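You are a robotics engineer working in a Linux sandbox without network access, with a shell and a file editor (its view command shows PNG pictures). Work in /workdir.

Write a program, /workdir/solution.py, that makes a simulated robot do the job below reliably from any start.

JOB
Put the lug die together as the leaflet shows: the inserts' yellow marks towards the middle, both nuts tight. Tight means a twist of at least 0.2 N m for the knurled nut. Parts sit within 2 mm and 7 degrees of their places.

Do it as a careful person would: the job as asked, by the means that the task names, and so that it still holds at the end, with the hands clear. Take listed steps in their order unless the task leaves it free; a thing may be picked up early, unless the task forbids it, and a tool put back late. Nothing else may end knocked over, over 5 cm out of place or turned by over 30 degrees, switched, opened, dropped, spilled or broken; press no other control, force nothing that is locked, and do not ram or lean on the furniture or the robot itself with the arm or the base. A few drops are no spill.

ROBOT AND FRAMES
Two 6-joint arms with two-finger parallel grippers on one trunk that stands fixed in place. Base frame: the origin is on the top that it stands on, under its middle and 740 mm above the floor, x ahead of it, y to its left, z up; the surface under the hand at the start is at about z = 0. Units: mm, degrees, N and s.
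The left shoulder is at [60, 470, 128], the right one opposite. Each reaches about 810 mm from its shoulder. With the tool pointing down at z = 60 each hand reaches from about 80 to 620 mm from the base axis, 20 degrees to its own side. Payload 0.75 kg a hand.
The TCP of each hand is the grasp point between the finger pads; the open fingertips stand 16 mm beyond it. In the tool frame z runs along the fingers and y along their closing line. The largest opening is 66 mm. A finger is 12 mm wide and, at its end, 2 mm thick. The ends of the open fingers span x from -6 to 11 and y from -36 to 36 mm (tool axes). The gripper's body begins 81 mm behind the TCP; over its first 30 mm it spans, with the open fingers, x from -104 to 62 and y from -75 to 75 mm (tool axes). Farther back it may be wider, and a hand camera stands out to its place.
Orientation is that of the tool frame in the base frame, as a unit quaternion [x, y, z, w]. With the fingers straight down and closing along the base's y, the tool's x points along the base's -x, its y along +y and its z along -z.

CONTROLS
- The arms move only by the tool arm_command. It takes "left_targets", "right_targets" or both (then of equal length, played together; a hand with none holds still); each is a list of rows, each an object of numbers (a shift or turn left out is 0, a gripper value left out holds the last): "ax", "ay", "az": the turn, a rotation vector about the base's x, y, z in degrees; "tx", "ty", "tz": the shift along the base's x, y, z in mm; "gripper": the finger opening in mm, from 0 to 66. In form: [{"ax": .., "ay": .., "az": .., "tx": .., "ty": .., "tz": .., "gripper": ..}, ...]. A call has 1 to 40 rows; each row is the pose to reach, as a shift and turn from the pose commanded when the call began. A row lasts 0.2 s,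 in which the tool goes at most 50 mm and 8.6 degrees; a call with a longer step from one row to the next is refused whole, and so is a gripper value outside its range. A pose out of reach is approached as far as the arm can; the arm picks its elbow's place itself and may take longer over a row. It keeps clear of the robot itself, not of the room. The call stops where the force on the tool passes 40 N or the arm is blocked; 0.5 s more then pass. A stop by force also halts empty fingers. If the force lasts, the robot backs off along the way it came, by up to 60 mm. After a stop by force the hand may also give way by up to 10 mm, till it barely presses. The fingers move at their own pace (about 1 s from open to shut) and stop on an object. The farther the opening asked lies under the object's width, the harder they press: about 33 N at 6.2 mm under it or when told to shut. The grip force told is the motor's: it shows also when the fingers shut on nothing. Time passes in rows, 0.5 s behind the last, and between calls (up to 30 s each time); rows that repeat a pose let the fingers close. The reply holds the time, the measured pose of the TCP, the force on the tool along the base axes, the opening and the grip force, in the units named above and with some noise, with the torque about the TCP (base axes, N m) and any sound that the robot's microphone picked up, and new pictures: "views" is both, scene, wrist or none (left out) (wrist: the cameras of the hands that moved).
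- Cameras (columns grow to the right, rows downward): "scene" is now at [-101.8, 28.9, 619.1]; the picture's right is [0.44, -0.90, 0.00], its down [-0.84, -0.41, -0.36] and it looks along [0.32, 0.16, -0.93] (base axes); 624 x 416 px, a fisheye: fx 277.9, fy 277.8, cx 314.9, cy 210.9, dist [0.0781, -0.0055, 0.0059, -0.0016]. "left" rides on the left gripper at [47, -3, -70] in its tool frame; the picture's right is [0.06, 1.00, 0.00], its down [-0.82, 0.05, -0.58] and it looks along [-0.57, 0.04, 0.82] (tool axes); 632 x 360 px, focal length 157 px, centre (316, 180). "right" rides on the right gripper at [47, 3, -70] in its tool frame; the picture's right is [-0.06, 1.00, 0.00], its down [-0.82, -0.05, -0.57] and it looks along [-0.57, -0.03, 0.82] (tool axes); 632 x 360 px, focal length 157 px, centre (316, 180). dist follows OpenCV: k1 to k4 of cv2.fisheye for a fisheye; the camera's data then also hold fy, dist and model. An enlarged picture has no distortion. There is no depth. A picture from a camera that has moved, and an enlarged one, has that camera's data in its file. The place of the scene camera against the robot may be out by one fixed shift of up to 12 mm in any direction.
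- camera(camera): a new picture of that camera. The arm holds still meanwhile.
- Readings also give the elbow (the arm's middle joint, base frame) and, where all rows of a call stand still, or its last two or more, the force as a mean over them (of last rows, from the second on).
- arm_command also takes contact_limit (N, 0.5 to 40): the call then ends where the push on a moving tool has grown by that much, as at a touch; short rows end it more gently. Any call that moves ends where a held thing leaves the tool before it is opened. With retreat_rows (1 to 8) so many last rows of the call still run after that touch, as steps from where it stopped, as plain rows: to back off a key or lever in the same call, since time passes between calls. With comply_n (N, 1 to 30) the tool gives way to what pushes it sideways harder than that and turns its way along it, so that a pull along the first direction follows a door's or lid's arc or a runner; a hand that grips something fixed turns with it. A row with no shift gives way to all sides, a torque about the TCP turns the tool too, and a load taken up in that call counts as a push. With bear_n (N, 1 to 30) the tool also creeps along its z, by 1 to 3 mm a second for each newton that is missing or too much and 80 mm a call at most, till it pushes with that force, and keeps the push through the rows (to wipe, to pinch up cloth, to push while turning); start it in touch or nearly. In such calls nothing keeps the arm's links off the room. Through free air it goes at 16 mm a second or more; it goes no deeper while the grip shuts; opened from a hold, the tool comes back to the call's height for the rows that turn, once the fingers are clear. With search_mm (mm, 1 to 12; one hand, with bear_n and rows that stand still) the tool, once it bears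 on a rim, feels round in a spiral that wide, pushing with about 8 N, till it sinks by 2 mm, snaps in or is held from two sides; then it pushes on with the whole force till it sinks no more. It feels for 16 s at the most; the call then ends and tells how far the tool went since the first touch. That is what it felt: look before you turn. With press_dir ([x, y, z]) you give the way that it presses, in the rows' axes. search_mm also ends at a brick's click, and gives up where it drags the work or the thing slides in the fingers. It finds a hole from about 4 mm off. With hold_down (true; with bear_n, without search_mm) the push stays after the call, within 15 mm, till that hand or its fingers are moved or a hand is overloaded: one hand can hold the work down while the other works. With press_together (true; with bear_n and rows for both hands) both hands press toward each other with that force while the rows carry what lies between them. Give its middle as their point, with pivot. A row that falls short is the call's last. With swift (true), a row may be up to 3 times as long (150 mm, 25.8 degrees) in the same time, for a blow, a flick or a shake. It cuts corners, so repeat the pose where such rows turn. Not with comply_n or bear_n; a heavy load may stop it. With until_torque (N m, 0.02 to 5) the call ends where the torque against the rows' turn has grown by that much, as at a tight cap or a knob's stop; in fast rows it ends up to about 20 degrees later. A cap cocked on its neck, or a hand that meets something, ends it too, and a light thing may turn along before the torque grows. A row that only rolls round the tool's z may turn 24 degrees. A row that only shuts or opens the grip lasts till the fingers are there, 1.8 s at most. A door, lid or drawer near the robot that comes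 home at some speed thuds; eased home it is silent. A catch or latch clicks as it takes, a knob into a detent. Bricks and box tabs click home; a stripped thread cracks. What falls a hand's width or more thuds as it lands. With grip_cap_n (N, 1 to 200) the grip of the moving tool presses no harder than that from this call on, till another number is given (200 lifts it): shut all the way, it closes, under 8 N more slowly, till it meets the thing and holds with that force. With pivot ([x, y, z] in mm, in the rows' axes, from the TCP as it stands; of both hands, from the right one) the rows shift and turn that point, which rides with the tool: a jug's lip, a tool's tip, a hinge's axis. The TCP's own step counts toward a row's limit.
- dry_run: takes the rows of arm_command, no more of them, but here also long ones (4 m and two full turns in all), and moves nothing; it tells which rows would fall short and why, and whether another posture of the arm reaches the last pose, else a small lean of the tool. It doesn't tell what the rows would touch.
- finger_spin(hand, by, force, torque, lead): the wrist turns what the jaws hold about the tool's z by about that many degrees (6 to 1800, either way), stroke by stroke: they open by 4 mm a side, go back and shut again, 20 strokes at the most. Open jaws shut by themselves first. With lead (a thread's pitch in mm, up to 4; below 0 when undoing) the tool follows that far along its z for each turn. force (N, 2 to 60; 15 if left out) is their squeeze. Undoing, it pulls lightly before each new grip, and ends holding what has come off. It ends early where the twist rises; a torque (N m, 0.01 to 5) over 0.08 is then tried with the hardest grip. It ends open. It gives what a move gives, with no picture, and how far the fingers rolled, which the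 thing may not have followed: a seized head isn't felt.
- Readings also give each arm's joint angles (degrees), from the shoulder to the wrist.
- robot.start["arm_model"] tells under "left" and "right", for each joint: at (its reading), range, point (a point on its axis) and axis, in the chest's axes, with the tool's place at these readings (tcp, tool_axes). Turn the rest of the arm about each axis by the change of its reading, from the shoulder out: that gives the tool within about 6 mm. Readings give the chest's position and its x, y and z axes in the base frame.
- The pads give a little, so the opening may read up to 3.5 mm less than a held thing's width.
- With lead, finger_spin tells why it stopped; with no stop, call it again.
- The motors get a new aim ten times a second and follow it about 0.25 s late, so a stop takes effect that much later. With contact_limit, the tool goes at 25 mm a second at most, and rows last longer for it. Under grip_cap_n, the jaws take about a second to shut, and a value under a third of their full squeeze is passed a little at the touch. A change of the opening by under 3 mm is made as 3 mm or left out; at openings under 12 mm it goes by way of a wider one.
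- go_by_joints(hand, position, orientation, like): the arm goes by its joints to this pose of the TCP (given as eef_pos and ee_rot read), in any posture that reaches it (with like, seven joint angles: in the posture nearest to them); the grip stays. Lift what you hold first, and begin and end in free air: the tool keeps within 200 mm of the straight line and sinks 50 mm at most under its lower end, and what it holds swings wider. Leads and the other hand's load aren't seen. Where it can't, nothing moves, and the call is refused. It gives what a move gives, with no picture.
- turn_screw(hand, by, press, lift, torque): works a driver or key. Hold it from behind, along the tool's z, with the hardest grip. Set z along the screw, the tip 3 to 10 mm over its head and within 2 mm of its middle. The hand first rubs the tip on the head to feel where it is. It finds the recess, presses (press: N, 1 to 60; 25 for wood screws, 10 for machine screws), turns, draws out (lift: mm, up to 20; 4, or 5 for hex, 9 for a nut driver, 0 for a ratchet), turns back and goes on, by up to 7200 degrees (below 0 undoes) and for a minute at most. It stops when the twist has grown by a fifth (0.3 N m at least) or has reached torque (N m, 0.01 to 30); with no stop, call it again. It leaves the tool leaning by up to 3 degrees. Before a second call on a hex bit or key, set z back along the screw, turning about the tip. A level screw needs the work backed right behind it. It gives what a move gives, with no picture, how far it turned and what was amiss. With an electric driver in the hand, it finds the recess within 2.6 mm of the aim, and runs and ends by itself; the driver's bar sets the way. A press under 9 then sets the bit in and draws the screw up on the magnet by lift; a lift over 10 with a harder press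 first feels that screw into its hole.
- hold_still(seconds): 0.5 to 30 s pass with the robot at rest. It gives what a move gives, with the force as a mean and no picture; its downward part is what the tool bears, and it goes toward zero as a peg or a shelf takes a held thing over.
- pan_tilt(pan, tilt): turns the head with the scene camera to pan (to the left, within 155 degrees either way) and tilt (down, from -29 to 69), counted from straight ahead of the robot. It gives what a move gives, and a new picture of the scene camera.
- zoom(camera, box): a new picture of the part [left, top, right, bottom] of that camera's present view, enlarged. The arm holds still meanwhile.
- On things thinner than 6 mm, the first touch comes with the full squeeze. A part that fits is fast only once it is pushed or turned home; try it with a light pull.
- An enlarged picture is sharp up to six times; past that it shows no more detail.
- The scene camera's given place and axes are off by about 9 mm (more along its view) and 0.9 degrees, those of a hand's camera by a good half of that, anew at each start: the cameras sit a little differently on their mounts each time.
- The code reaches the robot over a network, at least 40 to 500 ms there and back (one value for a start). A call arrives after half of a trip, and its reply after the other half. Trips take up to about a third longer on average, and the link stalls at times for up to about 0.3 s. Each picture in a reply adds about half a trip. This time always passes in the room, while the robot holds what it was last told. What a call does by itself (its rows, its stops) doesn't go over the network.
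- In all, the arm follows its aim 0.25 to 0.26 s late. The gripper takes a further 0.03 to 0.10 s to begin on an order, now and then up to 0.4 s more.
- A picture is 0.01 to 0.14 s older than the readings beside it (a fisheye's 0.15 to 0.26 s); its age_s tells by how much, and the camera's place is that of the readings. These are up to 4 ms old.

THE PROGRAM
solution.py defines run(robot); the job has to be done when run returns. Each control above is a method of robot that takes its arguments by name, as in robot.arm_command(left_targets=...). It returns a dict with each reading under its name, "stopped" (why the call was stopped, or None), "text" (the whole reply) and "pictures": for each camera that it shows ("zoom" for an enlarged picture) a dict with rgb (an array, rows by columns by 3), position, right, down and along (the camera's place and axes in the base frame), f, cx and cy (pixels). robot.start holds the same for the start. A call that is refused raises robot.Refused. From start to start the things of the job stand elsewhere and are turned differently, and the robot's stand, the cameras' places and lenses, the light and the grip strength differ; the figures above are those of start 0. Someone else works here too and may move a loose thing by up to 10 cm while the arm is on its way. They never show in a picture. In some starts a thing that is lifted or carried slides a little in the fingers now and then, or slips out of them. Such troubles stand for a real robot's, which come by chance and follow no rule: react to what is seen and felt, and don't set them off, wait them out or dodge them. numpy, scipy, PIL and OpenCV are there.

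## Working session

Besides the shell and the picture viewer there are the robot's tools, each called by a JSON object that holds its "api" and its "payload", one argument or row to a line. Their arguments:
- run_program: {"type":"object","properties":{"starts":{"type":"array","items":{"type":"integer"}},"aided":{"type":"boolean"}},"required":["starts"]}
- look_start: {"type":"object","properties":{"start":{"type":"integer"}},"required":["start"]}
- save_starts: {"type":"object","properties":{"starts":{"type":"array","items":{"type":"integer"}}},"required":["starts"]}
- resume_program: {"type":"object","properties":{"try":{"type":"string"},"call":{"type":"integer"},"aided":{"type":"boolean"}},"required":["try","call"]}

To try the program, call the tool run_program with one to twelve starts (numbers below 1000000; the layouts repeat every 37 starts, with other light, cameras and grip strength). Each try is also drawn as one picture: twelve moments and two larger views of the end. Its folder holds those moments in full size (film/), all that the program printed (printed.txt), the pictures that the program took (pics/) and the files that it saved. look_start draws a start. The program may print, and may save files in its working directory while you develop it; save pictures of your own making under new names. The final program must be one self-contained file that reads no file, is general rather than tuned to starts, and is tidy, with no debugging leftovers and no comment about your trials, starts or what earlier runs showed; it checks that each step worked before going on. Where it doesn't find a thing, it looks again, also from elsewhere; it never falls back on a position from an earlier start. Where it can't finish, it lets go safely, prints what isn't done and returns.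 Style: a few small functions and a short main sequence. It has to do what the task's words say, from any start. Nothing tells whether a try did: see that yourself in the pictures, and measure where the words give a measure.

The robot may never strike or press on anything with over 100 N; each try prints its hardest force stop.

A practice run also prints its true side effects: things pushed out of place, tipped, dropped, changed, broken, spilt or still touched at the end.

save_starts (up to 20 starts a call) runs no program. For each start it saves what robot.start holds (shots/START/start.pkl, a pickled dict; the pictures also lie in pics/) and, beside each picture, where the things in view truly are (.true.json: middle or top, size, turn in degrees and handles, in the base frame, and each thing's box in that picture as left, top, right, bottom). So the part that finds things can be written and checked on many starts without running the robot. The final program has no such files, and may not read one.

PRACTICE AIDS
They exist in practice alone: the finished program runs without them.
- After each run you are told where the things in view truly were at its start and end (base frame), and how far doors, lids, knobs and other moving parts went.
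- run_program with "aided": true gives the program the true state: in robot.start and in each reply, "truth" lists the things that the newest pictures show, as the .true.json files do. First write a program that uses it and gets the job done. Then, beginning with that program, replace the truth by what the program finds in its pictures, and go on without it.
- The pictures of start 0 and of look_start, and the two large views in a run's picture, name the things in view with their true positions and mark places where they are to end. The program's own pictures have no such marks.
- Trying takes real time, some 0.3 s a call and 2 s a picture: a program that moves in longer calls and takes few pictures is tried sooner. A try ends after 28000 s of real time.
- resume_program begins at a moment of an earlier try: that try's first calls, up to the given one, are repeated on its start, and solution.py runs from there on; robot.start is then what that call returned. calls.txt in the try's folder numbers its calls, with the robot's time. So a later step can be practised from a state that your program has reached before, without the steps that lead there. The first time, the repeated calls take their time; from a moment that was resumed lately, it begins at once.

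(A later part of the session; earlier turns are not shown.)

View /workdir/v/a.png

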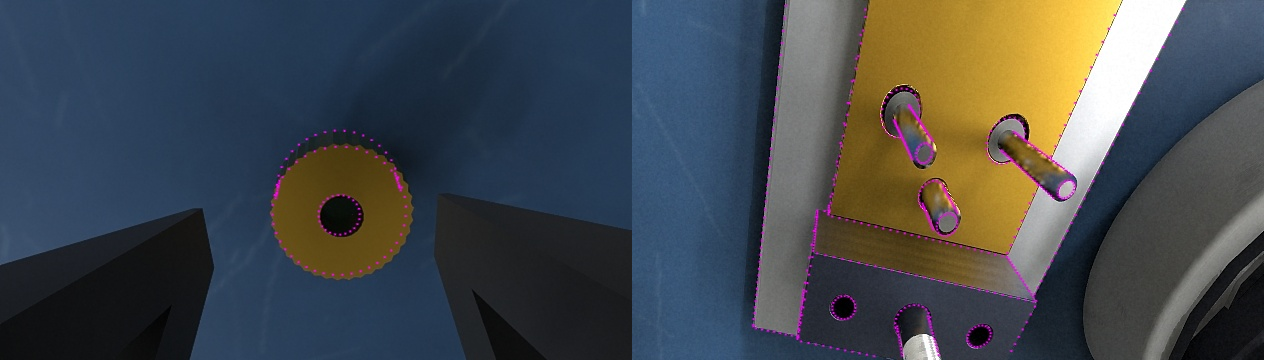

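```bash
cd /workdir && wc -l src/*.py && cat src/a_geometry.py src/b_parts.py
```

```text
  183 src/a_geometry.py
   94 src/b_parts.py
  257 src/c_vision.py
  224 src/d_arm.py
  453 src/e_job.py
  120 src/z_dev.py
 1331 total
"""Puts the lug die together in the leaflet's order.

The head camera maps the table, each arm is calibrated by looking at a large part, and every
pick and placement is aimed by fitting edge models of the parts to the hand camera's pictures.
Units are mm and degrees; a pose is a 4 x 4 matrix, and a part's frame lies in its underside.
"""
from dataclasses import dataclass
from itertools import groupby, product

import cv2
import numpy as np
from numpy.linalg import inv, norm
from scipy.optimize import least_squares
from scipy.spatial.transform import Rotation


class Trouble(Exception):
    """A step did not go as intended."""


# ---------------------------------------------------------------- poses

def frame(position=(0, 0, 0), turn=(0, 0, 0)):
    pose = np.eye(4)
    pose[:3, :3] = cv2.Rodrigues(np.radians(np.array(turn, float)))[0]
    pose[:3, 3] = position
    return pose


def at(x=0, y=0, z=0, yaw=0):
    return frame((x, y, z), (0, 0, yaw))


def twist(six):
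    return frame(six[:3], six[3:])


def untwist(pose):
    return np.r_[pose[:3, 3], np.degrees(cv2.Rodrigues(pose[:3, :3].copy())[0].ravel())]


def apply(pose, points):
    return np.asarray(points, float) @ pose[:3, :3].T + pose[:3, 3]


def between(start, end):
    """Shift and turn from one pose to another, in the outer frame's axes."""
    return np.r_[end[:3, 3] - start[:3, 3], untwist(end @ inv(start))[3:]]


def shifted(pose, six):
    out = frame(turn=six[3:]) @ pose
    out[:3, 3] = pose[:3, 3] + six[:3]
    return out


def raised(pose, height):
    return at(z=height) @ pose


def level(pose, z=0):
    return at(pose[0, 3], pose[1, 3], z, np.degrees(np.arctan2(pose[1, 0], pose[0, 0])))


DOWN = frame(turn=(0, 180, 0))


# ---------------------------------------------------------------- shapes

def line(a, b, step=2.0):
    """Edge samples as rows of point and direction."""
    a, b = np.array(a, float), np.array(b, float)
    n = max(2, round(norm(b - a) / step))
    return np.c_[a + np.outer((np.arange(n) + .5) / n, b - a), np.tile((b - a) / norm(b - a), (n, 1))]


def ring(x, y, z, r):
    a = np.linspace(0, 2 * np.pi, int(16 + 2 * r), endpoint=False)
    return np.c_[x + r * np.cos(a), y + r * np.sin(a), z + 0 * a, -np.sin(a), np.cos(a), 0 * a]


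def corners(z, length, width, x=0, y=0):
    return [(x + i * length / 2, y + j * width / 2, z) for i, j in ((1, 1), (-1, 1), (-1, -1), (1, -1))]


def loop(points, step=2.0):
    return np.vstack([line(points[i - 1], point, step) for i, point in enumerate(points)])


def cuboid(length, width, height):
    low, high = corners(0, length, width), corners(height, length, width)
    return np.vstack([loop(low, 4), loop(high), *map(line, low, high)])


def block(x0, x1, y0, y1, z0, z1):
    """A convex solid: planes whose rows times (x, y, z, 1) are all negative inside."""
    return np.c_[np.r_[np.eye(3), -np.eye(3)], [-x1, -y1, -z1, x0, y0, z0]]


def slab(length, width, height):
    return block(-length / 2, length / 2, -width / 2, width / 2, 0, height)


class Shape:
    """Edges, convex solids, and upright rods given as (x, y, z0, z1, r0, r1)."""

    def __init__(self, edges=(), solids=(), rods=()):
        self.edges = np.vstack([np.zeros((0, 6)), *edges])
        self.solids, self.rods = list(solids), list(rods)

    def __add__(self, other):
        return Shape([self.edges, other.edges], self.solids + other.solids, self.rods + other.rods)

    def moved(self, pose):
        edges = np.c_[apply(pose, self.edges[:, :3]), self.edges[:, 3:] @ pose[:3, :3].T]
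        rods = [(*apply(pose, (x, y, z0)), apply(pose, (x, y, z1))[2], r0, r1)
                for x, y, z0, z1, r0, r1 in self.rods]
        return Shape([edges], [planes @ inv(pose) for planes in self.solids], rods)

    def points(self):
        """Points all over the edges and rods."""
        rings = [ring(x, y, z0 + t * (z1 - z0), r0 + t * (r1 - r0))[::2] for x, y, z0, z1, r0, r1 in self.rods
                 for t in np.linspace(0, 1, int((z1 - z0) / 8) + 2)]
        return np.vstack([self.edges, *rings])[:, :3]

    def outline(self, eye):
        """The edges, and the rods' flanks as seen from the eye."""
        out = [self.edges]
        for x, y, z0, z1, r0, r1 in self.rods:
            cos = (r0 + (r1 - r0) * (eye[2] - z0) / (z1 - z0)) / (np.hypot(eye[0] - x, eye[1] - y) + 1e-6)
            for side in (1, -1) if abs(cos) < .97 else ():
                a = np.arctan2(eye[1] - y, eye[0] - x) + side * np.arccos(cos)
                out.append(line((x + r0 * np.cos(a), y + r0 * np.sin(a), z0),
                                (x + r1 * np.cos(a), y + r1 * np.sin(a), z1), 1.5))
        return np.vstack(out)

    def hides(self, points, eye, slack=.2):
        rays = eye - points + 1e-7
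        hidden = np.zeros(len(points), bool)
        for planes in self.solids:
            rate = rays @ planes[:, :3].T
            t = -(points @ planes[:, :3].T + planes[:, 3] + slack) / rate
            hidden |= np.where(rate < 0, t, 0).max(1) < np.where(rate > 0, t, 1).min(1)
        for x, y, z0, z1, r0, r1 in self.rods:
            a, b = (z0 + slack - points[:, 2]) / rays[:, 2], (z1 - slack - points[:, 2]) / rays[:, 2]
            first, last = np.maximum(np.minimum(a, b), 0), np.minimum(np.maximum(a, b), 1)
            off = points[:, :2] - (x, y)
            t = np.clip(-(off * rays[:, :2]).sum(1) / (rays[:, :2] ** 2).sum(1), first, last)
            radius = r0 + (r1 - r0) * (points[:, 2] + t * rays[:, 2] - z0) / (z1 - z0) - slack
            hidden |= (first < last) & (norm(off + t[:, None] * rays[:, :2], axis=1) < radius)
        return hidden

    def distance(self, points):
        """About how near the points come to the solids; negative inside."""
        return min((points @ planes[:, :3].T + planes[:, 3]).max(1).min(initial=99) for planes in self.solids)


def plate(length, width, height, *edges, rods=()):
    return Shape([cuboid(length, width, height), *edges], [slab(length, width, height)], rods)


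def turned(*steps, rings=()):
    """A round part from (z0, z1, r0, r1) sections and (z, r) rims."""
    return Shape([ring(0, 0, z, r) for z, r in rings], rods=[(0, 0, *step) for step in steps])


TIP, PAD = 15.5, 3.0  # the fingertips' z and the pads' middle x, in the tool frame


def fingers(gap, margin=0.0):
    solids = []
    for s in (1, -1):
        planes = np.array([(0, -s, 0, gap / 2), (0, s, .43, -gap / 2 - 1.5 - .43 * TIP), (0, s, 0, -gap / 2 - 25),
                           (1, 0, .2, -8.5 - .2 * TIP), (-1, 0, .36, -2.5 - .36 * TIP), (0, 0, 1, -TIP), (0, 0, -1, -85)])
        solids.append(planes / norm(planes[:, :3], axis=1, keepdims=True) - (0, 0, 0, margin))
    return Shape(solids=solids)


PALM = Shape(solids=[block(-36, 34, -60, 60, -85, -48), block(-28, 28, -75, 75, -112, -80),
                     block(28, 62, -14, 14, -100, -66), block(-104, -28, -32, 32, -150, -103),
                     block(-36, 36, -36, 36, -240, -110)])


# ---------------------------------------------------------------- the parts

BOTH = (1, -1)
PIN_PLACES = [(26.5 * i, 13 * j) for i, j in product(BOTH, BOTH)]
BASE_TOP, POCKET = 17.0, 7.0
GREY, DARK, BRASS, BLUE = (.33, 1.1), (.2, .75), (1.3, 9), (-9, -.18)
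ROUND, HALF_TURN, ONE_WAY = range(0, 360, 15), (0, 180), (0,)


@dataclass
class Kind:
    shape: Shape
    turns: tuple          # turns about z that leave it the same
    face: tuple = None    # length, width and height of the face by which it is found on the mat
    tone: tuple = None    # that face's range of log red/blue, counted from the mat's
    count: int = 1
    width: float = 0      # between the fingers
    tips: float = 0       # height of the fingertips over its underside when held


def base_shape():
    uprights = [(s * x, s * y, top, r, tip) for s in BOTH for x, y, top, r, tip in
                ((63, 0, 86, 3.95, 3.1), (40.5, 0, 51, 2.9, 2.2), (63, 18, 25.5, 2.4, 1.45))]
    return plate(180, 85, BASE_TOP, *[ring(x, y, top, tip) for x, y, top, _, tip in uprights],
                 rods=[(x, y, BASE_TOP, top - 1.2, r, r) for x, y, top, r, _ in uprights])


def holder_shape():
    edges = [cuboid(150, 54, 14), loop(corners(14, 86, 43)), *[ring(63 * s, 0, 14, 4.4) for s in BOTH],
             *[ring(x, y, POCKET, 2.7) for x, y in PIN_PLACES]]
    return Shape(edges, [slab(150, 54, POCKET), block(43, 75, -27, 27, 0, 14), block(-75, -43, -27, 27, 0, 14),
                         block(-75, 75, 21.5, 27, 0, 14), block(-75, 75, -27, -21.5, 0, 14)])


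def insert_shape():
    edges = [cuboid(32, 41, 16), ring(0, 13, 16, 2.6), ring(0, -13, 13, 2.6), ring(0, 4.4, 13, 2.85),
             loop(corners(16, 12, 29.6, 0, -3.8)), loop(corners(16, 6.2, 12.4, 11.8, 9.3), 1)]
    return Shape(edges, [slab(32, 41, 13), block(6, 16, -20.5, 20.5, 0, 16), block(-16, -6, -20.5, 20.5, 0, 16)])


KINDS = {
    'die base': Kind(base_shape(), HALF_TURN, (180, 85, BASE_TOP), GREY),
    'pin stand': Kind(plate(135, 75, 14, *[ring(-49.5 + 33 * i, 20, 14, 4.6) for i in range(4)],
                            *[ring(-49.5 + 33 * i, -20, 14, 2.9) for i in range(2)], ring(35, -20, 14, 4.5)),
                      ONE_WAY, (135, 75, 14), GREY),
    'holder plate': Kind(holder_shape(), HALF_TURN, (150, 54, 14), GREY, 1, 54, 2),
    'ejector plate': Kind(plate(100, 50, 10, *[ring(40.5 * s, 0, 10, 3.3) for s in BOTH],
                                *[ring(x, y, 10, 4.4) for x, y in PIN_PLACES]),
                          HALF_TURN, (100, 50, 10), BRASS, 1, 50, 1.5),
    'washer rest': Kind(plate(100, 40, 4, rods=[(25 * s, 0, 4, 14, 5, 5) for s in BOTH]),
                        HALF_TURN, (100, 40, 4), GREY),
    'insert': Kind(insert_shape(), ONE_WAY, (32, 41, 16), (.33, 9), 2, 41, 9),
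    'rail': Kind(plate(22, 56, 34, ring(0, 0, 34, 4.4), *[ring(0, 18 * s, 34, 2.9) for s in BOTH]),
                 HALF_TURN, (22, 56, 34), DARK, 2, 56, 16),
    'runner block': Kind(plate(20, 41, 16, ring(0, 0, 16, 4.4)), HALF_TURN, (20, 41, 16), BRASS, 1, 41, 9),
    'nut': Kind(turned((0, 10, 8, 8), (10, 22, 13, 13), rings=[(22, 13.4), (22, 4.15), (10, 13.4)]),
                ROUND, (26, 26, 22), BRASS, 2, 26, 12),
    'spring': Kind(turned((1, 22, 5.9, 5.9), rings=[(22, 6), (22, 3.6), (1, 6)]), ROUND, (12, 12, 20), BLUE, 2, 12, 13),
    'sprue cone': Kind(turned(rings=[(30, 2)]), ROUND, (4, 4, 30), (.3, 1.1), 1, 12, 11),
    'ejector pin': Kind(turned((0, 3, 4, 4), (3, 50, 2, 2), rings=[(3, 4), (0, 4), (51, 1.35)]), ROUND, width=4, tips=24),
    'core pin': Kind(turned((1, 23, 2.5, 2.5), rings=[(24, 1.9), (.8, 2.5)]), ROUND, width=5, tips=17),
    'washer': Kind(turned((0, 2, 8.5, 8.5), rings=[(2, 8.5), (2, 4.3)]), ROUND, width=17, tips=-4),
}
STOCK = {
    'pin stand': [('ejector pin', at(-49.5 + 33 * i, 20, 6)) for i in range(4)]
    + [('core pin', at(-49.5 + 33 * i, -20, 5)) for i in range(2)],
    'washer rest': [('washer', at(25 * s, 0, 14)) for s in BOTH],
}
LEAFLET = Shape([line((.51 * z, -210, z), (.51 * z, 210, z), 8) for z in range(0, 266, 12)])
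LEAFLET_RIM = Shape([loop([(0, -210, 0), (0, 210, 0), (135, 210, 265), (135, -210, 265)], 4)])
POLE_FOOT = Shape([ring(6, 0, 4, 53.5)])
POLE = POLE_FOOT + Shape([ring(6, 0, 45, 50), *[ring(6 - .2 * z, 0, z, 32) for z in range(50, 400, 12)]])
ARM_FOOT = Shape([ring(0, 0, 0, 112), ring(0, 0, 20, 112), *[ring(0, 0, z, 80)[::3] for z in range(30, 190, 15)]])
WALL = Shape([line((0, -600, z), (0, 600, z), 20) for z in range(60, 330, 20)])
LEFT_WALL, BEHIND_LEAFLET = 572, 195  # the bench stands in a corner
ROBOT = [POLE, *[ARM_FOOT.moved(at(60, 470 * s)) for s in BOTH]]


class Thing:
    """A part on the mat, or in a host, in whose frame its place is then given."""

    def __init__(self, name, place, host=None):
        self.name, self.kind, self.place, self.host = name, KINDS[name], place, host
        self.guests = [Thing(guest, pose, self) for guest, pose in STOCK.get(name, ())]

    @property
    def pose(self):
        return self.host.pose @ self.place if self.host else self.place

    @property
    def shape(self):
        return sum((guest.kind.shape.moved(guest.place) for guest in self.guests), self.kind.shape)
```

```bash
cd /workdir && cat src/d_arm.py
```

```text
# ---------------------------------------------------------------- an arm

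JOINTS = [0, 1, 3, 4, 5, 6]
PLAY = np.array([.09, .85, .33, .06, .14, .08])   # how far a joint's aim must lead before the joint slides
SAG = np.array([0, -1.5, -.38, 0, 0, 0])          # aim less reading, at rest
ERROR_DOUBT = np.array([3] * 6 + [4] * 3 + [.6] * 3 + [8, 8, .5])
CRUISE = 115                                      # height that clears everything on the mat


class Arm:
    """Kinematics with fitted errors (joint offsets, camera mount, foot), and moves that allow for friction."""

    def __init__(self, robot, side):
        self.robot, self.side, self.sign = robot, side, 1 if side == 'left' else -1
        model, chest = robot.start['arm_model'][side], np.array(robot.start['chest position'])
        self.zero, self.limits, self.axes = (np.array(model[key])[JOINTS] for key in ('at', 'range', 'axis'))
        self.axes /= norm(self.axes, axis=1, keepdims=True)
        self.pivots = np.array(model['point'])[JOINTS] + chest
        self.home = frame(model['tcp'] + chest, Rotation.from_matrix(np.array(model['tool_axes']).T).as_rotvec(degrees=True))
        self.error, self.load, self.q = np.zeros(15), None, self.zero
        self.read(robot.start)
        self.mount = inv(self.links(self.q)[-1]) @ camera_pose(robot.start['pictures'][side])

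    def links(self, q):
        """The motion of each link from the model's posture, and last the tool's pose as it is read."""
        out = [np.eye(4)]
        for axis, pivot, angle in zip(self.axes, self.pivots, q - self.zero):
            turn = frame(turn=axis * angle)
            turn[:3, 3] = pivot - turn[:3, :3] @ pivot
            out.append(out[-1] @ turn)
        return out[1:] + [out[-1] @ self.home]

    def solve(self, pose, q):
        for _ in range(25):
            *links, tool = self.links(q)
            axes = np.array([link[:3, :3] @ axis for link, axis in zip(links, self.axes)])
            levers = tool[:3, 3] - [apply(link, pivot) for link, pivot in zip(links, self.pivots)]
            step = np.linalg.solve(np.r_[np.radians(np.cross(axes, levers)).T, axes.T], between(tool, pose))
            q = q + step * min(1, 25 / (np.abs(step).max() + 1e-9))
            if np.abs(step).max() < .02:
                return q
        raise Trouble('a pose is out of reach')

    def tool(self, q=None, error=None):
        """The true pose of the tool at these joint readings."""
        q, error = self.q if q is None else q, self.error if error is None else error
        return frame(error[12:]) @ self.links(q + error[:6])[-1]

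    def eye(self, q, error=None):
        error = self.error if error is None else error
        return self.tool(q, error) @ self.mount @ twist(error[6:12])

    def stretch(self, pose):
        """From the shoulder to the wrist."""
        return apply(pose, (0, 0, -200)) - self.error[12:] - self.pivots[1]

    def joints(self, pose, near=None):
        """The readings at which the tool truly has this pose."""
        if near is None:
            x, y, _ = self.stretch(pose)
            bearing, yaw = np.degrees(np.arctan2([y, -pose[0, 1]], [x, pose[1, 1]]))
            near = np.array([-self.sign * bearing, 15, 80, 0, 85, self.sign * ((yaw - bearing + 180) % 360 - 180)])
        return self.solve(frame(-self.error[12:]) @ pose, near + self.error[:6]) - self.error[:6]

    def elbow_room(self, q):
        """How much farther the back of the upper arm may lean towards the left wall."""
        bearing, lean = np.radians(q[:2] * (-self.sign, 1))
        return LEFT_WALL - 36 - self.pivots[1, 1] - 300 * np.sin(lean) * np.sin(bearing)

    def slack(self, pose):
        """By how much the pose is within reach and the joints' ranges; negative if it is not."""
        spare = 601 - norm(self.stretch(pose))
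        if spare < 0:
            return spare
        try:
            q = self.joints(pose)
        except Trouble:
            return -1
        return min(spare, (q - self.limits[:, 0]).min() - 4, (self.limits[:, 1] - q).min() - 4, q[4] - 15, self.elbow_room(q))

    def body(self, gap=None):
        """The hand with what it holds, in the tool frame."""
        hand = PALM + fingers(self.gap if gap is None else gap)
        return hand + self.load[0].kind.shape.moved(self.load[1]) if self.load else hand

    def read(self, reply):
        turn = Rotation.from_quat(reply[self.side + '_ee_rot']).as_rotvec(degrees=True)
        self.q = self.solve(frame(reply[self.side + '_eef_pos'], turn), np.array(reply[self.side + '_joint angles'])[JOINTS])
        self.gap, self.aim = reply[self.side + '_finger_gap'], self.q + SAG
        self.torque = abs(reply[self.side + '_torque'][2])

    def grips(self, part):
        return abs(self.gap + .8 - part.kind.width) < 2.7

    def send(self, aims, touching=False, **row):
        """Plays joint aims. A touching move keeps its shortfall as a push; a free one counts it as sag."""
        while aims:
            start = self.links(self.aim)[-1]
            steps = [between(start, self.links(aim)[-1]) for aim in aims[:40]]
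            count = next((k for k, step in enumerate(steps) if norm(step[3:]) > 110), len(steps))
            rows = [dict(zip(('tx', 'ty', 'tz', 'ax', 'ay', 'az'), step.tolist()), **row) for step in steps[:count]]
            reply = self.robot.arm_command(**{self.side + '_targets': rows})
            self.read(reply)
            if reply['stopped']:
                raise Trouble(f"the {self.side} arm was stopped: {reply['stopped']}")
            if touching or aims[count:]:
                self.aim = aims[count - 1]
            aims = aims[count:]

    def follow(self, path, touching=False, **row):
        """Moves through joint postures, leading each joint by its play and relaxing it at the end."""
        aims, last = [self.aim], self.q
        for q in path:
            aim = q + SAG + PLAY * np.clip((q - last) / .05, -1, 1)
            change = between(self.links(aims[-1])[-1], self.links(aim)[-1])
            swing = max(norm(change[:3]) / 36, norm(change[3:]) / 7, np.abs(aim - aims[-1]).max() / 7.5,
                        np.abs(aim - aims[-1])[:3].max() / 3.5)
            aims += list(np.linspace(aims[-1], aim, int(swing) + 2)[1:])
            last = q
        self.send(aims[1:] + [aims[-1], last + SAG], touching, **row)

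    def straight(self, start, end, q):
        change = between(start, end)
        path = [q]
        for share in np.linspace(0, 1, int(norm(change[:3]) / 15) + 2)[1:]:
            path.append(self.joints(shifted(start, change * share), path[-1]))
        return path[1:]

    def move(self, goal, touching=False, **row):
        self.follow(self.straight(self.tool(), goal, self.q), touching, **row)

    def settle(self, goal, tolerance, tries=6):
        """Corrects until the fingertips, or the ends of what they hold, are that near their place sideways."""
        probes = [(PAD, 0, TIP)]
        if self.load:
            part, held = self.load
            probes = apply(held, [(s * np.ptp(part.kind.shape.edges[:, 0]) * .4, 0, 0) for s in BOTH])
        for _ in range(tries):
            miss = apply(self.tool(), probes) - apply(goal, probes)
            if norm(miss[:, :2], axis=1).max() < tolerance and np.abs(miss[:, 2]).max() < max(.8, tolerance):
                return
            self.move(goal)

    def grip(self, gap):
        aim = self.aim
        self.send([aim] * 3, True, gripper=float(gap))

    def roll(self, end, pace=23, **limit):
        """Turns the last joint alone to this angle; tells whether the turn was stopped."""
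        turn = self.links(self.aim)[5][:3, :3] @ self.axes[5] * (end - self.q[5])
        shares = np.linspace(0, 1, int(norm(turn) / pace) + 2)[1:]
        rows = [dict(zip(('ax', 'ay', 'az'), (turn * share).tolist())) for share in [*shares, 1]]
        aim, reply = self.aim, self.robot.arm_command(**{self.side + '_targets': rows}, **limit)
        self.read(reply)
        if not reply['stopped']:
            self.aim[:5] = aim[:5]
        return reply['stopped']

    def aloft(self, pose):
        """The pose lifted to cruising height, and drawn in or pushed out if it cannot be taken there."""
        lowest = apply(pose, self.load[1][:3, 3] if self.load else (0, 0, TIP))[2]
        pose = raised(pose, max(0, CRUISE - lowest))
        x, y, z = self.stretch(pose)
        outward = np.array([x, y, 0]) / np.hypot(x, y)
        pose = frame(outward * min(0, np.sqrt(597 ** 2 - z ** 2) - np.hypot(x, y))) @ pose
        while self.elbow_room(self.joints(pose)) < 0:
            pose = frame(outward * 5) @ pose
        return pose

    def travel(self, goal, fixtures, **row):
        """Up, across and down to the goal; across by way of an open place if the fixtures are in the way."""
        self.move(self.aloft(self.tool()))
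        start, end = self.q, self.joints(self.aloft(goal))
        hub = self.joints(at(260, 220 * self.sign, 170) @ DOWN)[:5]

        def path(*stops):
            postures = np.vstack([np.linspace(a, b, 9)[1:] for a, b in zip([start, *stops], stops)])
            return [self.joints(self.aloft(self.tool(q)), q) for q in postures]

        def room(postures):
            return min(8, *(self.body(66).distance(apply(inv(self.tool(q)), fixtures)) for q in postures))

        route = path(end)
        if room(route) < 8:
            route = max(route, path(np.r_[hub, start[5]], np.r_[hub, end[5]], end), key=room)
        self.follow(route, **row)
        self.move(goal)

    def sight(self, q):
        """What the camera would show at these readings, with the hand and its load in the way."""
        blockers = [(fingers(self.gap, .6), self.tool(q))]
        if self.load:
            blockers.append((self.load[0].kind.shape, self.tool(q) @ self.load[1]))
        return View(self.robot.start['pictures'][self.side], self.eye(q), blockers)

    def look(self, points, margin):
        """A picture enlarged to the points and a margin in mm round them."""
        sight = self.sight(self.q)
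        pixels = sight.project(points)
        size = np.array(sight.rgb.shape[1::-1])
        pad = margin * sight.f / np.median(apply(inv(sight.pose), points)[:, 2])
        low, high = np.clip(pixels.min(0) - pad, 0, size), np.clip(pixels.max(0) + pad, 0, size)
        half = size / 2 * np.clip(((high - low) / size).max(), 1 / 6, 1)
        middle = np.clip((low + high) / 2, half, size - half)
        box = np.r_[middle - half, middle + half].round().astype(int).tolist()
        picture = self.robot.zoom(camera=self.side, box=box)['pictures']['zoom']
        return View(picture, sight.pose, sight.blockers)

    def misfit(self, error, sightings, pose):
        """How far the error model is from explaining (readings, pose in the camera) of one thing."""
        offs = [untwist(inv(pose) @ self.eye(q, error) @ seen) / (.25, .25, .35, .15, .15, .1) for q, seen in sightings]
        return np.r_[np.ravel(offs), error / ERROR_DOUBT]

    def learn(self, sightings, pose):
        self.error = least_squares(self.misfit, self.error, args=(sightings, pose), loss='soft_l1', f_scale=2).x

    def insight(self, q):
        """What a sighting from this posture tells about the errors, as an information matrix."""
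        sightings = [(q, frame((0, 0, 190)))]
        pose = self.eye(q) @ sightings[0][1]
        slope = np.array([self.misfit(self.error + d * .01, sightings, pose)[:6] * 100 for d in np.eye(15)])
        return slope @ slope.T
```

```bash
cd /workdir && cat src/e_job.py
```

```text
# ---------------------------------------------------------------- the job

THREAD_START, NUT_SEATED = 76, 67   # heights of a nut's underside
TIGHT = .35                         # N m beyond the wrist's friction


@dataclass
class Seat:
    name: str
    place: np.ndarray     # in the base's frame
    gate: float           # height of the part's underside where it first meets the die
    guide: 'Seat' = None  # the seat of the part that has the holes for it
    leeway: float = 3.5   # from how far over its place it may be let go
    part: Thing = None


def leaflet_steps():
    ejector = Seat('ejector plate', at(z=BASE_TOP), 51)
    holder = Seat('holder plate', at(z=51), 86)
    runner = Seat('runner block', at(z=51 + POCKET), 65, holder)
    inserts = [Seat('insert', at(yaw=yaw) @ at(-26.5, 0, 51 + POCKET), 74, holder) for yaw in HALF_TURN]
    return [*[Seat('rail', at(63 * s, 0, BASE_TOP), 86) for s in BOTH], ejector,
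            *[Seat('ejector pin', at(x, y, 20), 27, ejector) for x, y in PIN_PLACES],
            *[Seat('spring', at(40.5 * s, 0, 27), 51) for s in BOTH], holder, runner, *inserts,
            Seat('sprue cone', at(z=64), 74, runner),
            *[Seat('core pin', insert.place @ at(0, 4.4, 4), 71, insert) for insert in inserts],
            *[Seat('washer', at(63 * s, 0, 65), 86, leeway=11) for s in BOTH],
            *[Seat('nut', at(63 * s, 0, THREAD_START), 86) for s in BOTH]]


LOOSE = (10, 10, .7, .3, .3, 5)


class Cell:
    """The robot and what it knows of the table."""

    def __init__(self, robot):
        self.robot, self.arms = robot, [Arm(robot, side) for side in ('left', 'right')]
        self.things, self.head_error, self.out = [], None, list(self.arms)
        self.fixtures = np.vstack([shape.points() for shape in ROBOT])

    def named(self, name):
        stock = [guest for thing in self.things if thing.name in STOCK for guest in thing.guests]
        return [thing for thing in self.things + stock if thing.name == name]

    @property
    def base(self):
        return self.named('die base')[0]

    def obstacles(self, near, but=None):
        points = [apply(part.pose, part.kind.shape.points()) for thing in self.things
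                  for part in [thing, *thing.guests] if part is not but]
        points = np.vstack([self.fixtures, *points])
        return points[norm(points[:, :2] - near[:2, 3], axis=1) < 260]

    def park(self, keep=None):
        for arm in self.out:
            if arm is not keep:
                arm.travel(at(330, 450 * arm.sign, 260) @ DOWN, self.fixtures)
        self.out = [keep] if keep else []

    def survey(self):
        self.park()
        view = photograph_table(self.robot)
        if self.head_error is None:
            self.head_error = head_camera_error(view, read_table(view)[1])
        view.pose = self.head_error @ view.pose
        die = next((thing for thing in self.named('die base') if thing.guests), None)
        taken = (die.guests if die else []) + [arm.load[0] for arm in self.arms if arm.load]
        leaflet, things = read_table(view, die, [part.name for part in taken])
        for k, thing in enumerate(things):
            for known in self.named(thing.name) if thing.name in STOCK else ():
                known.place, things[k] = thing.place, known
        self.things = things
        self.fixtures = np.vstack([shape.points() for shape in ROBOT + [
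            LEAFLET.moved(leaflet), WALL.moved(at(leaflet[0, 3] + BEHIND_LEAFLET)), WALL.moved(at(300, LEFT_WALL, 0, 90))]])

    def calibrate(self, arm):
        """Fits the arm's errors to views of one large part from well spread postures."""
        self.park(arm)
        for thing in self.things:
            points = self.obstacles(thing.pose)
            poses = [at(*thing.pose[:2, 3], 30, yaw) @ frame(turn=lean) @ DOWN @ frame((5, 0, -125))
                     for yaw in range(0, 360, 30) for lean in ((0, 0, 0), (28, 0, 0), (-28, 0, 0), (0, 28, 0), (0, -28, 0))]
            poses = [pose for pose in poses if min(arm.slack(pose), arm.slack(raised(pose, 30))) > 10
                     and arm.body(66).distance(apply(inv(pose), points)) > 22]
            if len(poses) > 15:
                break
        insights = [arm.insight(arm.joints(pose)) for pose in poses]
        known, sightings, misses = np.diag(1 / ERROR_DOUBT ** 2), [], 0
        while len(sightings) < 8 and misses < 4 and poses:
            first = not sightings
            k = np.argmax([arm.body(66).distance(apply(inv(pose), points)) - 100 * pose[2, 2] for pose in poses] if first
                          else [np.linalg.slogdet(known + insight)[1] for insight in insights])
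            arm.travel(raised(poses.pop(k), 30 * first), self.fixtures, gripper=66)
            insight, reach = insights.pop(k), (45, 35, 25)[min(2, len(sightings))]
            view = arm.look(apply(thing.pose, thing.shape.points()), reach * .5)
            pose, met = view.find(thing.shape, thing.pose, (15, 15, 15, 4, 4, 6), reach, .8)
            misses = 0 if met > .7 else misses + 1
            if not misses:
                known += insight
                sightings.append((arm.q, inv(view.pose) @ pose))
                arm.learn(sightings, thing.pose)
        if len(sightings) < 8 or arm.misfit(arm.error, sightings, thing.pose).std() > 2.5:
            arm.error = np.zeros(15)
            raise Trouble(f'the {arm.side} arm cannot be calibrated')

    # ------------------------------------------------------------ choosing how to take hold

    def best_turn(self, arm, part, pose, grasp, rise, points):
        """The cost and pose of the best of the part's equal turns for handling it there."""
        body, options = PALM + fingers(opening(part.kind)), [(np.inf, pose)]
        for turn in part.kind.turns:
            tool = pose @ at(yaw=turn) @ grasp
            slack = arm.slack(raised(tool, rise))
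            if slack > 0:
                above = points[points[:, 2] > apply(tool, (PAD, 0, TIP))[2] - 1]
                room = body.distance(apply(inv(tool), above))
                if room > .3:
                    cost = 12 / min(room, 12) + 10 / min(slack + 2, 30) + abs(arm.joints(tool)[5]) / 300
                    options.append((cost, pose @ at(yaw=turn)))
        return min(options, key=lambda option: option[0])

    def plan(self, part, pose, rise, arms):
        """The best (cost, arm, grasp, part's turned pose, target's turned pose) for moving the part to pose."""
        here, there = self.obstacles(part.pose, part), self.obstacles(pose, part)
        best = (np.inf, None)
        for lean, grasp in grasps(part):
            for arm in arms if abs(lean) / 4 + 3 < best[0] else ():
                cost, source = self.best_turn(arm, part, part.pose, grasp, hover(part.kind), here)
                if cost < best[0]:
                    more, target = self.best_turn(arm, part, pose, grasp, rise, there)
                    best = min(best, (cost + more + abs(lean) / 4, arm, grasp, source, target), key=lambda plan: plan[0])
        return best

    # ------------------------------------------------------------ looking

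    def locate(self, arm, thing, near=None):
        """Looks at a thing on the mat (near: only round this point); gives its pose and the view."""
        points = apply(thing.pose, thing.shape.points())
        if near is not None:
            shown = apply(thing.pose, arm.sight(arm.q).visible(thing.shape, thing.pose)[0])
            order = np.argsort(norm(shown - near, axis=1))
            points = shown[order[:max(250, len(order) // 2)]] if len(shown) else points
        fits = []
        for reach, yaws, enough in ((5, (0,), .55), (20, range(-9, 10, 3), .42)):
            view = arm.look(points, reach + 2)
            fits.append((*view.fit(thing.shape, thing.pose, LOOSE, reach, yaws), view))
            pose, met, view = max(fits, key=lambda fit: fit[1])
            if met > enough:
                thing.place = level(pose)
                return pose, view
        raise Trouble(f'the {thing.name} is not where it was')

    def locate_guest(self, view, host_pose, part, sigma):
        """Refines where a part sits in its host, in a view of the host."""
        others = sum((g.kind.shape.moved(g.place) for g in part.host.guests if g is not part), part.host.kind.shape)
        blockers, view.blockers = view.blockers, view.blockers + [(others, host_pose)]
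        pose, met = view.fit(part.kind.shape, host_pose @ part.place, sigma)
        view.blockers = blockers
        return inv(host_pose) @ pose, met

    def check_hold(self, arm):
        """Looks at how the part lies in the fingers, allowing for it to have slid or swung."""
        part, held = arm.load
        if not arm.grips(part):
            raise Trouble(f'the {part.name} has slipped out')
        tool, pads = arm.tool(), at(PAD, 0, TIP - 4)
        view = arm.look(apply(tool @ held, part.kind.shape.points()), 6)
        view.blockers = [(fingers(part.kind.width + 1.5, .4), tool)]
        fits = []
        for slide, swing in product((0, 2, 4, 6, 9, -2, -4), (0, 4, -4, 9, -9)):
            guess = tool @ pads @ frame(turn=(0, swing, 0)) @ inv(pads) @ held @ at(z=-slide)
            sigma = (1, .7, 1, .3, 2, .4) if slide or swing else (1, .7, .4, .3, .6, .4)
            pose, met = view.fit(part.kind.shape, guess, sigma)
            fits.append((met - .08 * bool(slide or swing) - .008 * (abs(slide) + abs(swing)), pose))
        arm.load = part, inv(tool) @ max(fits, key=lambda fit: fit[0])[1]

    # ------------------------------------------------------------ handling

    def pick(self, arm, part, grasp, source):
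        self.park(arm)
        kind, turn = part.kind, inv(part.pose) @ source
        arm.travel(raised(source @ grasp, hover(kind)), self.fixtures, gripper=opening(kind))
        pose, view = self.locate(arm, part.host or part, part.pose[:3, 3] if part.host else None)
        if part.host:
            pose = pose @ self.locate_guest(view, pose, part, (.4, .4, .2, .4, .4, 1))[0]
        goal = pose @ turn @ grasp
        arm.settle(raised(goal, hover(kind) - 18), 1.5)
        arm.settle(raised(goal, 3), 1)
        arm.settle(goal, .7, 4)
        arm.grip(0)
        if not arm.grips(part):
            raise Trouble(f'the {part.name} was not gripped')
        x, _, z = apply(inv(arm.tool()), pose[:3, 3])
        lean = untwist(inv(arm.tool()) @ goal)[4]
        held = frame(turn=(0, lean, 0)) @ inv(grasp)
        held[:3, 3] = x, 0, z
        (part.host.guests if part.host else self.things).remove(part)
        arm.load, part.host = (part, held), None
        arm.move(raised(arm.tool(), hover(kind)))

    def viewpoint(self, arm, goal, seat):
        """A tool pose over the die from which enough of it shows past the held part."""
        base, points = self.base, self.obstacles(goal)
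        poses = [raised(goal, seat.gate + 10 - seat.place[2, 3])]
        high = raised(goal, max(100, seat.gate + 10) - seat.place[2, 3])
        poses += [frame(goal[:3, :2] @ shift * (1, 1, 0)) @ high
                  for shift in ((-35, 0), (0, 60), (0, -60), (-70, 0), (0, 90), (0, -90))]
        poses = poses[:1] + [pose for pose in poses[1:]
                             if arm.slack(pose) > 0 and arm.body().distance(apply(inv(pose), points)) > 6]
        counts = [len(arm.sight(arm.joints(pose)).visible(base.shape, base.pose)[0]) for pose in poses]
        return next(pose for pose, count in zip(poses, counts) if count >= min(250, .8 * max(counts)))

    def aim_at(self, arm, seat, turn):
        """Looks at the held part and the die; gives the tool's pose with the part in its seat."""
        arm.travel(self.viewpoint(arm, self.base.pose @ seat.place @ turn @ inv(arm.load[1]), seat), self.fixtures)
        self.check_hold(arm)
        pose, view = self.locate(arm, self.base, apply(self.base.pose, seat.place[:3, 3]))
        place = seat.place
        if seat.guide:
            guide = seat.guide.part
            guide.place = level(self.locate_guest(view, pose, guide, (.4, .4, .05, .05, .05, .5))[0], guide.place[2, 3])
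            place = guide.place @ inv(seat.guide.place) @ place
        return pose @ place @ turn @ inv(arm.load[1])

    def put_in(self, arm, seat, turn):
        height = seat.gate - seat.place[2, 3]
        for _ in range(4):
            goal = self.aim_at(arm, seat, turn)
            arm.move(raised(goal, max(height + 8, height_over(arm, goal))))
            arm.settle(raised(goal, height + 2), .45)
            if work_in(arm, goal, seat.leeway):
                break
            arm.move(raised(goal, height + 10))
        else:
            raise Trouble(f'the {seat.name} does not go in')
        part = seat.part = let_go(arm)
        part.host, part.place = self.base, seat.place
        self.base.guests.append(part)

    def check_seat(self, arm, seat):
        pose, view = self.locate(arm, self.base, apply(self.base.pose, seat.place[:3, 3]))
        place, met = self.locate_guest(view, pose, seat.part, (1, 1, 1, 1, 1, 2))

    def move_closer(self, part, pose, rise):
        """Sets the part down on a free spot from which one arm can bring it to pose."""
        spots = [at(x, y) for x, y in product(range(90, 400, 30), range(-240, 241, 30))]
        points = np.vstack([self.obstacles(spot, part) for spot in (at(250, -160), at(250, 160), at(100))])
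        points = points[points[:, 2] < 100, :2]
        radius = norm(part.kind.shape.points()[:, :2], axis=1).max()
        spots = [spot for spot in spots if norm(points - spot[:2, 3], axis=1).min() > max(radius + 15, 45)]
        spots.sort(key=lambda spot: max(norm(arm.stretch(spot @ DOWN)) for arm in self.arms))
        for spot, yaw in product(spots[:12], (0,) if part.kind.turns is ROUND else (0, 90, 45, 135)):
            stand_in = Thing(part.name, spot @ at(yaw=yaw))
            if self.plan(stand_in, pose, rise, self.arms)[1]:
                _, arm, *how = self.plan(part, stand_in.pose, hover(part.kind), self.arms)
                if arm:
                    self.pick(arm, part, *how[:2])
                    return self.put_down(arm, how[2])
        raise Trouble(f'the {part.name} cannot be brought to the die')

    def put_down(self, arm, pose):
        part, held = arm.load
        goal = pose @ inv(held)
        arm.travel(raised(goal, hover(part.kind)), self.fixtures)
        arm.settle(raised(goal, 3), 1)
        sink(arm, goal)
        part.place = level(arm.tool() @ held)
        self.things.append(let_go(arm))

    def fetch(self, name, pose, rise):
        """Picks up the part that is easiest to bring to pose; gives the arm."""
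        parts = sorted(self.named(name), key=lambda part: norm(part.pose[:3, 3] - pose[:3, 3]))
        if not parts:
            raise Trouble(f'no {name} is in sight')
        plans = [(self.plan(part, pose, rise, self.arms), part) for part in parts[:2]]
        (_, arm, *how), part = min(plans, key=lambda entry: entry[0][0])
        if not arm:
            self.move_closer(part, pose, rise)
            _, arm, *how = self.plan(part, pose, rise, self.arms)
        self.pick(arm, part, *how[:2])
        return arm

    def fill(self, seat):
        pose, rise = self.base.pose @ seat.place, seat.gate + 10 - seat.place[2, 3]
        arm = next((arm for arm in self.arms if arm.load), None) or self.fetch(seat.name, pose, rise)
        self.park(arm)
        part, held = arm.load
        _, target = self.best_turn(arm, part, pose, inv(held), rise, self.obstacles(pose))
        self.put_in(arm, seat, inv(pose) @ target)
        self.check_seat(arm, seat)

    # ------------------------------------------------------------ tightening

    def free_arc(self, arm, nut, grip):
        """The longest run of the last joint's angles at which the open hand round the nut touches nothing."""
        if norm(arm.stretch(raised(grip, 50))) > 600 or arm.elbow_room(arm.joints(raised(grip, 50))) < 0:
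            return []
        q, points, hand = arm.joints(grip), self.obstacles(grip, nut), arm.body(opening(nut.kind))
        arcs = groupby(range(-160 * arm.sign, 161 * arm.sign, 10 * arm.sign),
                       lambda angle: hand.distance(apply(inv(arm.tool(np.r_[q[:5], angle])), points)) > 4)
        return max((list(arc)[::-1] for free, arc in arcs if free), key=len, default=[])

    def tighten(self, seat):
        """Runs the nut down in strokes until it takes the twist."""
        nut, over = seat.part, at(*seat.place[:2, 3], NUT_SEATED + 10.5) @ DOWN @ at(z=-TIP)
        arcs = {arm: self.free_arc(arm, nut, self.base.pose @ over) for arm in self.arms}
        arm = max(arcs, key=lambda arm: min(len(arcs[arm]), 25) * 20 - norm(arm.stretch(nut.pose @ DOWN)))
        if len(arcs[arm]) < 5:
            raise Trouble('there is no room to turn the nut')
        first, *_, last = arcs[arm]
        self.park(arm)
        arm.travel(raised(rolled(arm, self.base.pose @ over, first), 46), self.fixtures, gripper=opening(nut.kind))
        grip = rolled(arm, self.locate(arm, self.base, nut.pose[:3, 3])[0] @ over, first)
        arm.settle(raised(grip, 24), 1.5)
        friction = []
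        for _ in range(4500 // abs(last - first)):
            arm.settle(grip, 1, 3)
            arm.grip(0)
            if not arm.grips(nut):
                raise Trouble('the nut was not gripped')
            tight = stroke(arm, last, friction)
            arm.grip(opening(nut.kind))
            if tight:
                break
            arm.roll(first)
        else:
            raise Trouble('the nut does not get tight')
        arm.move(raised(arm.tool(), 46))
        nut.place = seat.place = at(*seat.place[:2, 3], NUT_SEATED)
        self.check_seat(arm, seat)

    # ------------------------------------------------------------ troubles

    def recover(self):
        """Lifts the hands clear, notes what has slipped out of them, and maps the table anew."""
        for arm in self.out:
            if arm.load:
                arm.grip(0)
                arm.load = arm.load if arm.grips(arm.load[0]) else None
            if not arm.load:
                arm.grip(min(66, arm.gap + 10))
            arm.move(raised(arm.tool(), 30 * (arm.slack(raised(arm.tool(), 30)) > 0)))
        self.survey()

    def attempt(self, step, *details):
        for tries_left in (3, 2, 1, 0):
            try:
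                if tries_left < 3:
                    self.recover()
                return step(*details)
            except (Trouble, self.robot.Refused):
                if not tries_left:
                    raise


def opening(kind):
    return min(66., max(13., kind.width + 10.))


def hover(kind):
    """How far the hand rises from a grip for the fingertips to be well over the part."""
    return kind.shape.points()[:, 2].max() - kind.tips + 24


def grasps(part):
    """The ways to hold a part, as (lean about the closing line, tool pose in the part's frame)."""
    centre = 0 if part.name == 'nut' else PAD
    for lean, spin in product((0,) if part.name == 'nut' else (0, 15, -15, 30, -30),
                              HALF_TURN if part.kind.turns is ONE_WAY else ONE_WAY):
        lift = 5.5 * abs(np.sin(np.radians(lean))) * (part.kind.tips > 0)
        yield lean, at(z=part.kind.tips + lift, yaw=spin) @ frame(turn=(0, lean, 0)) @ DOWN @ at(-centre, 0, -TIP)


def height_over(arm, goal):
    point = arm.load[1][:3, 3]
    return apply(arm.tool(), point)[2] - apply(goal, point)[2]


def sink(arm, goal):
    """Lowers the load step by step until it rests on something; gives its height over the goal."""
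    asked = height_over(arm, goal)
    for step in range(40):
        before = height_over(arm, goal)
        asked -= 4 if step < 2 or before < 10 else 6
        arm.follow([arm.joints(raised(goal, asked), arm.q)], True)
        height = height_over(arm, goal)
        if height - asked > 5 and before - height < 1 or height < -8:
            break
    return height


def feel(arm, goal):
    """Feels round for the hole under the load and pushes it in; gives its height over the goal."""
    arm.read(arm.robot.arm_command(**{arm.side + '_targets': [{}] * 3}, bear_n=4, search_mm=3, press_dir=[0, 0, -1]))
    return height_over(arm, goal)


def work_in(arm, goal, leeway):
    """Lowers the load, feeling for the way where it is held up; tells whether it has got home."""
    for feels_left in (2, 1, 0):
        height = sink(arm, goal)
        if height < leeway or not feels_left:
            return height < leeway
        lower = feel(arm, goal)
        if lower < leeway or lower > height - 1.8:
            return lower < leeway
        goal = raised(arm.tool(), -lower)


def let_go(arm):
    """Eases off the push, opens the fingers and lifts them clear; gives the part."""
    part = arm.load[0]
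    arm.follow([arm.q], True)
    arm.grip(opening(part.kind))
    arm.load = None
    arm.move(raised(arm.tool(), hover(part.kind)))
    return part


def rolled(arm, pose, angle):
    """The pose turned about its z so that the last joint stands at this angle."""
    return arm.tool(np.r_[arm.joints(pose)[:5], angle])


def stroke(arm, last, friction):
    """Turns the gripped nut on, in small steps once it bears; tells whether it is tight."""
    while abs(last - arm.q[5]) > 8:
        if not arm.roll(last, 12, until_torque=.12):
            friction.append(arm.torque)
            return False
        for step in range(10):
            if abs(last - arm.q[5]) < 8 or arm.roll(arm.q[5] - 5 * arm.sign):
                break
            twist_now = arm.torque - np.median(friction or [.1])
            if twist_now > TIGHT or step == 9 and twist_now > .25:
                return True
            if step > 2 and twist_now < .08:
                break
    return False


def run(robot):
    cell, seats = Cell(robot), leaflet_steps()
    cell.attempt(cell.survey)
    for arm in cell.arms:
        cell.attempt(cell.calibrate, arm)
    for seat in seats:
        cell.attempt(cell.fill, seat)
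    for seat in seats[-2:]:
        cell.attempt(cell.tighten, seat)
    cell.park()
```

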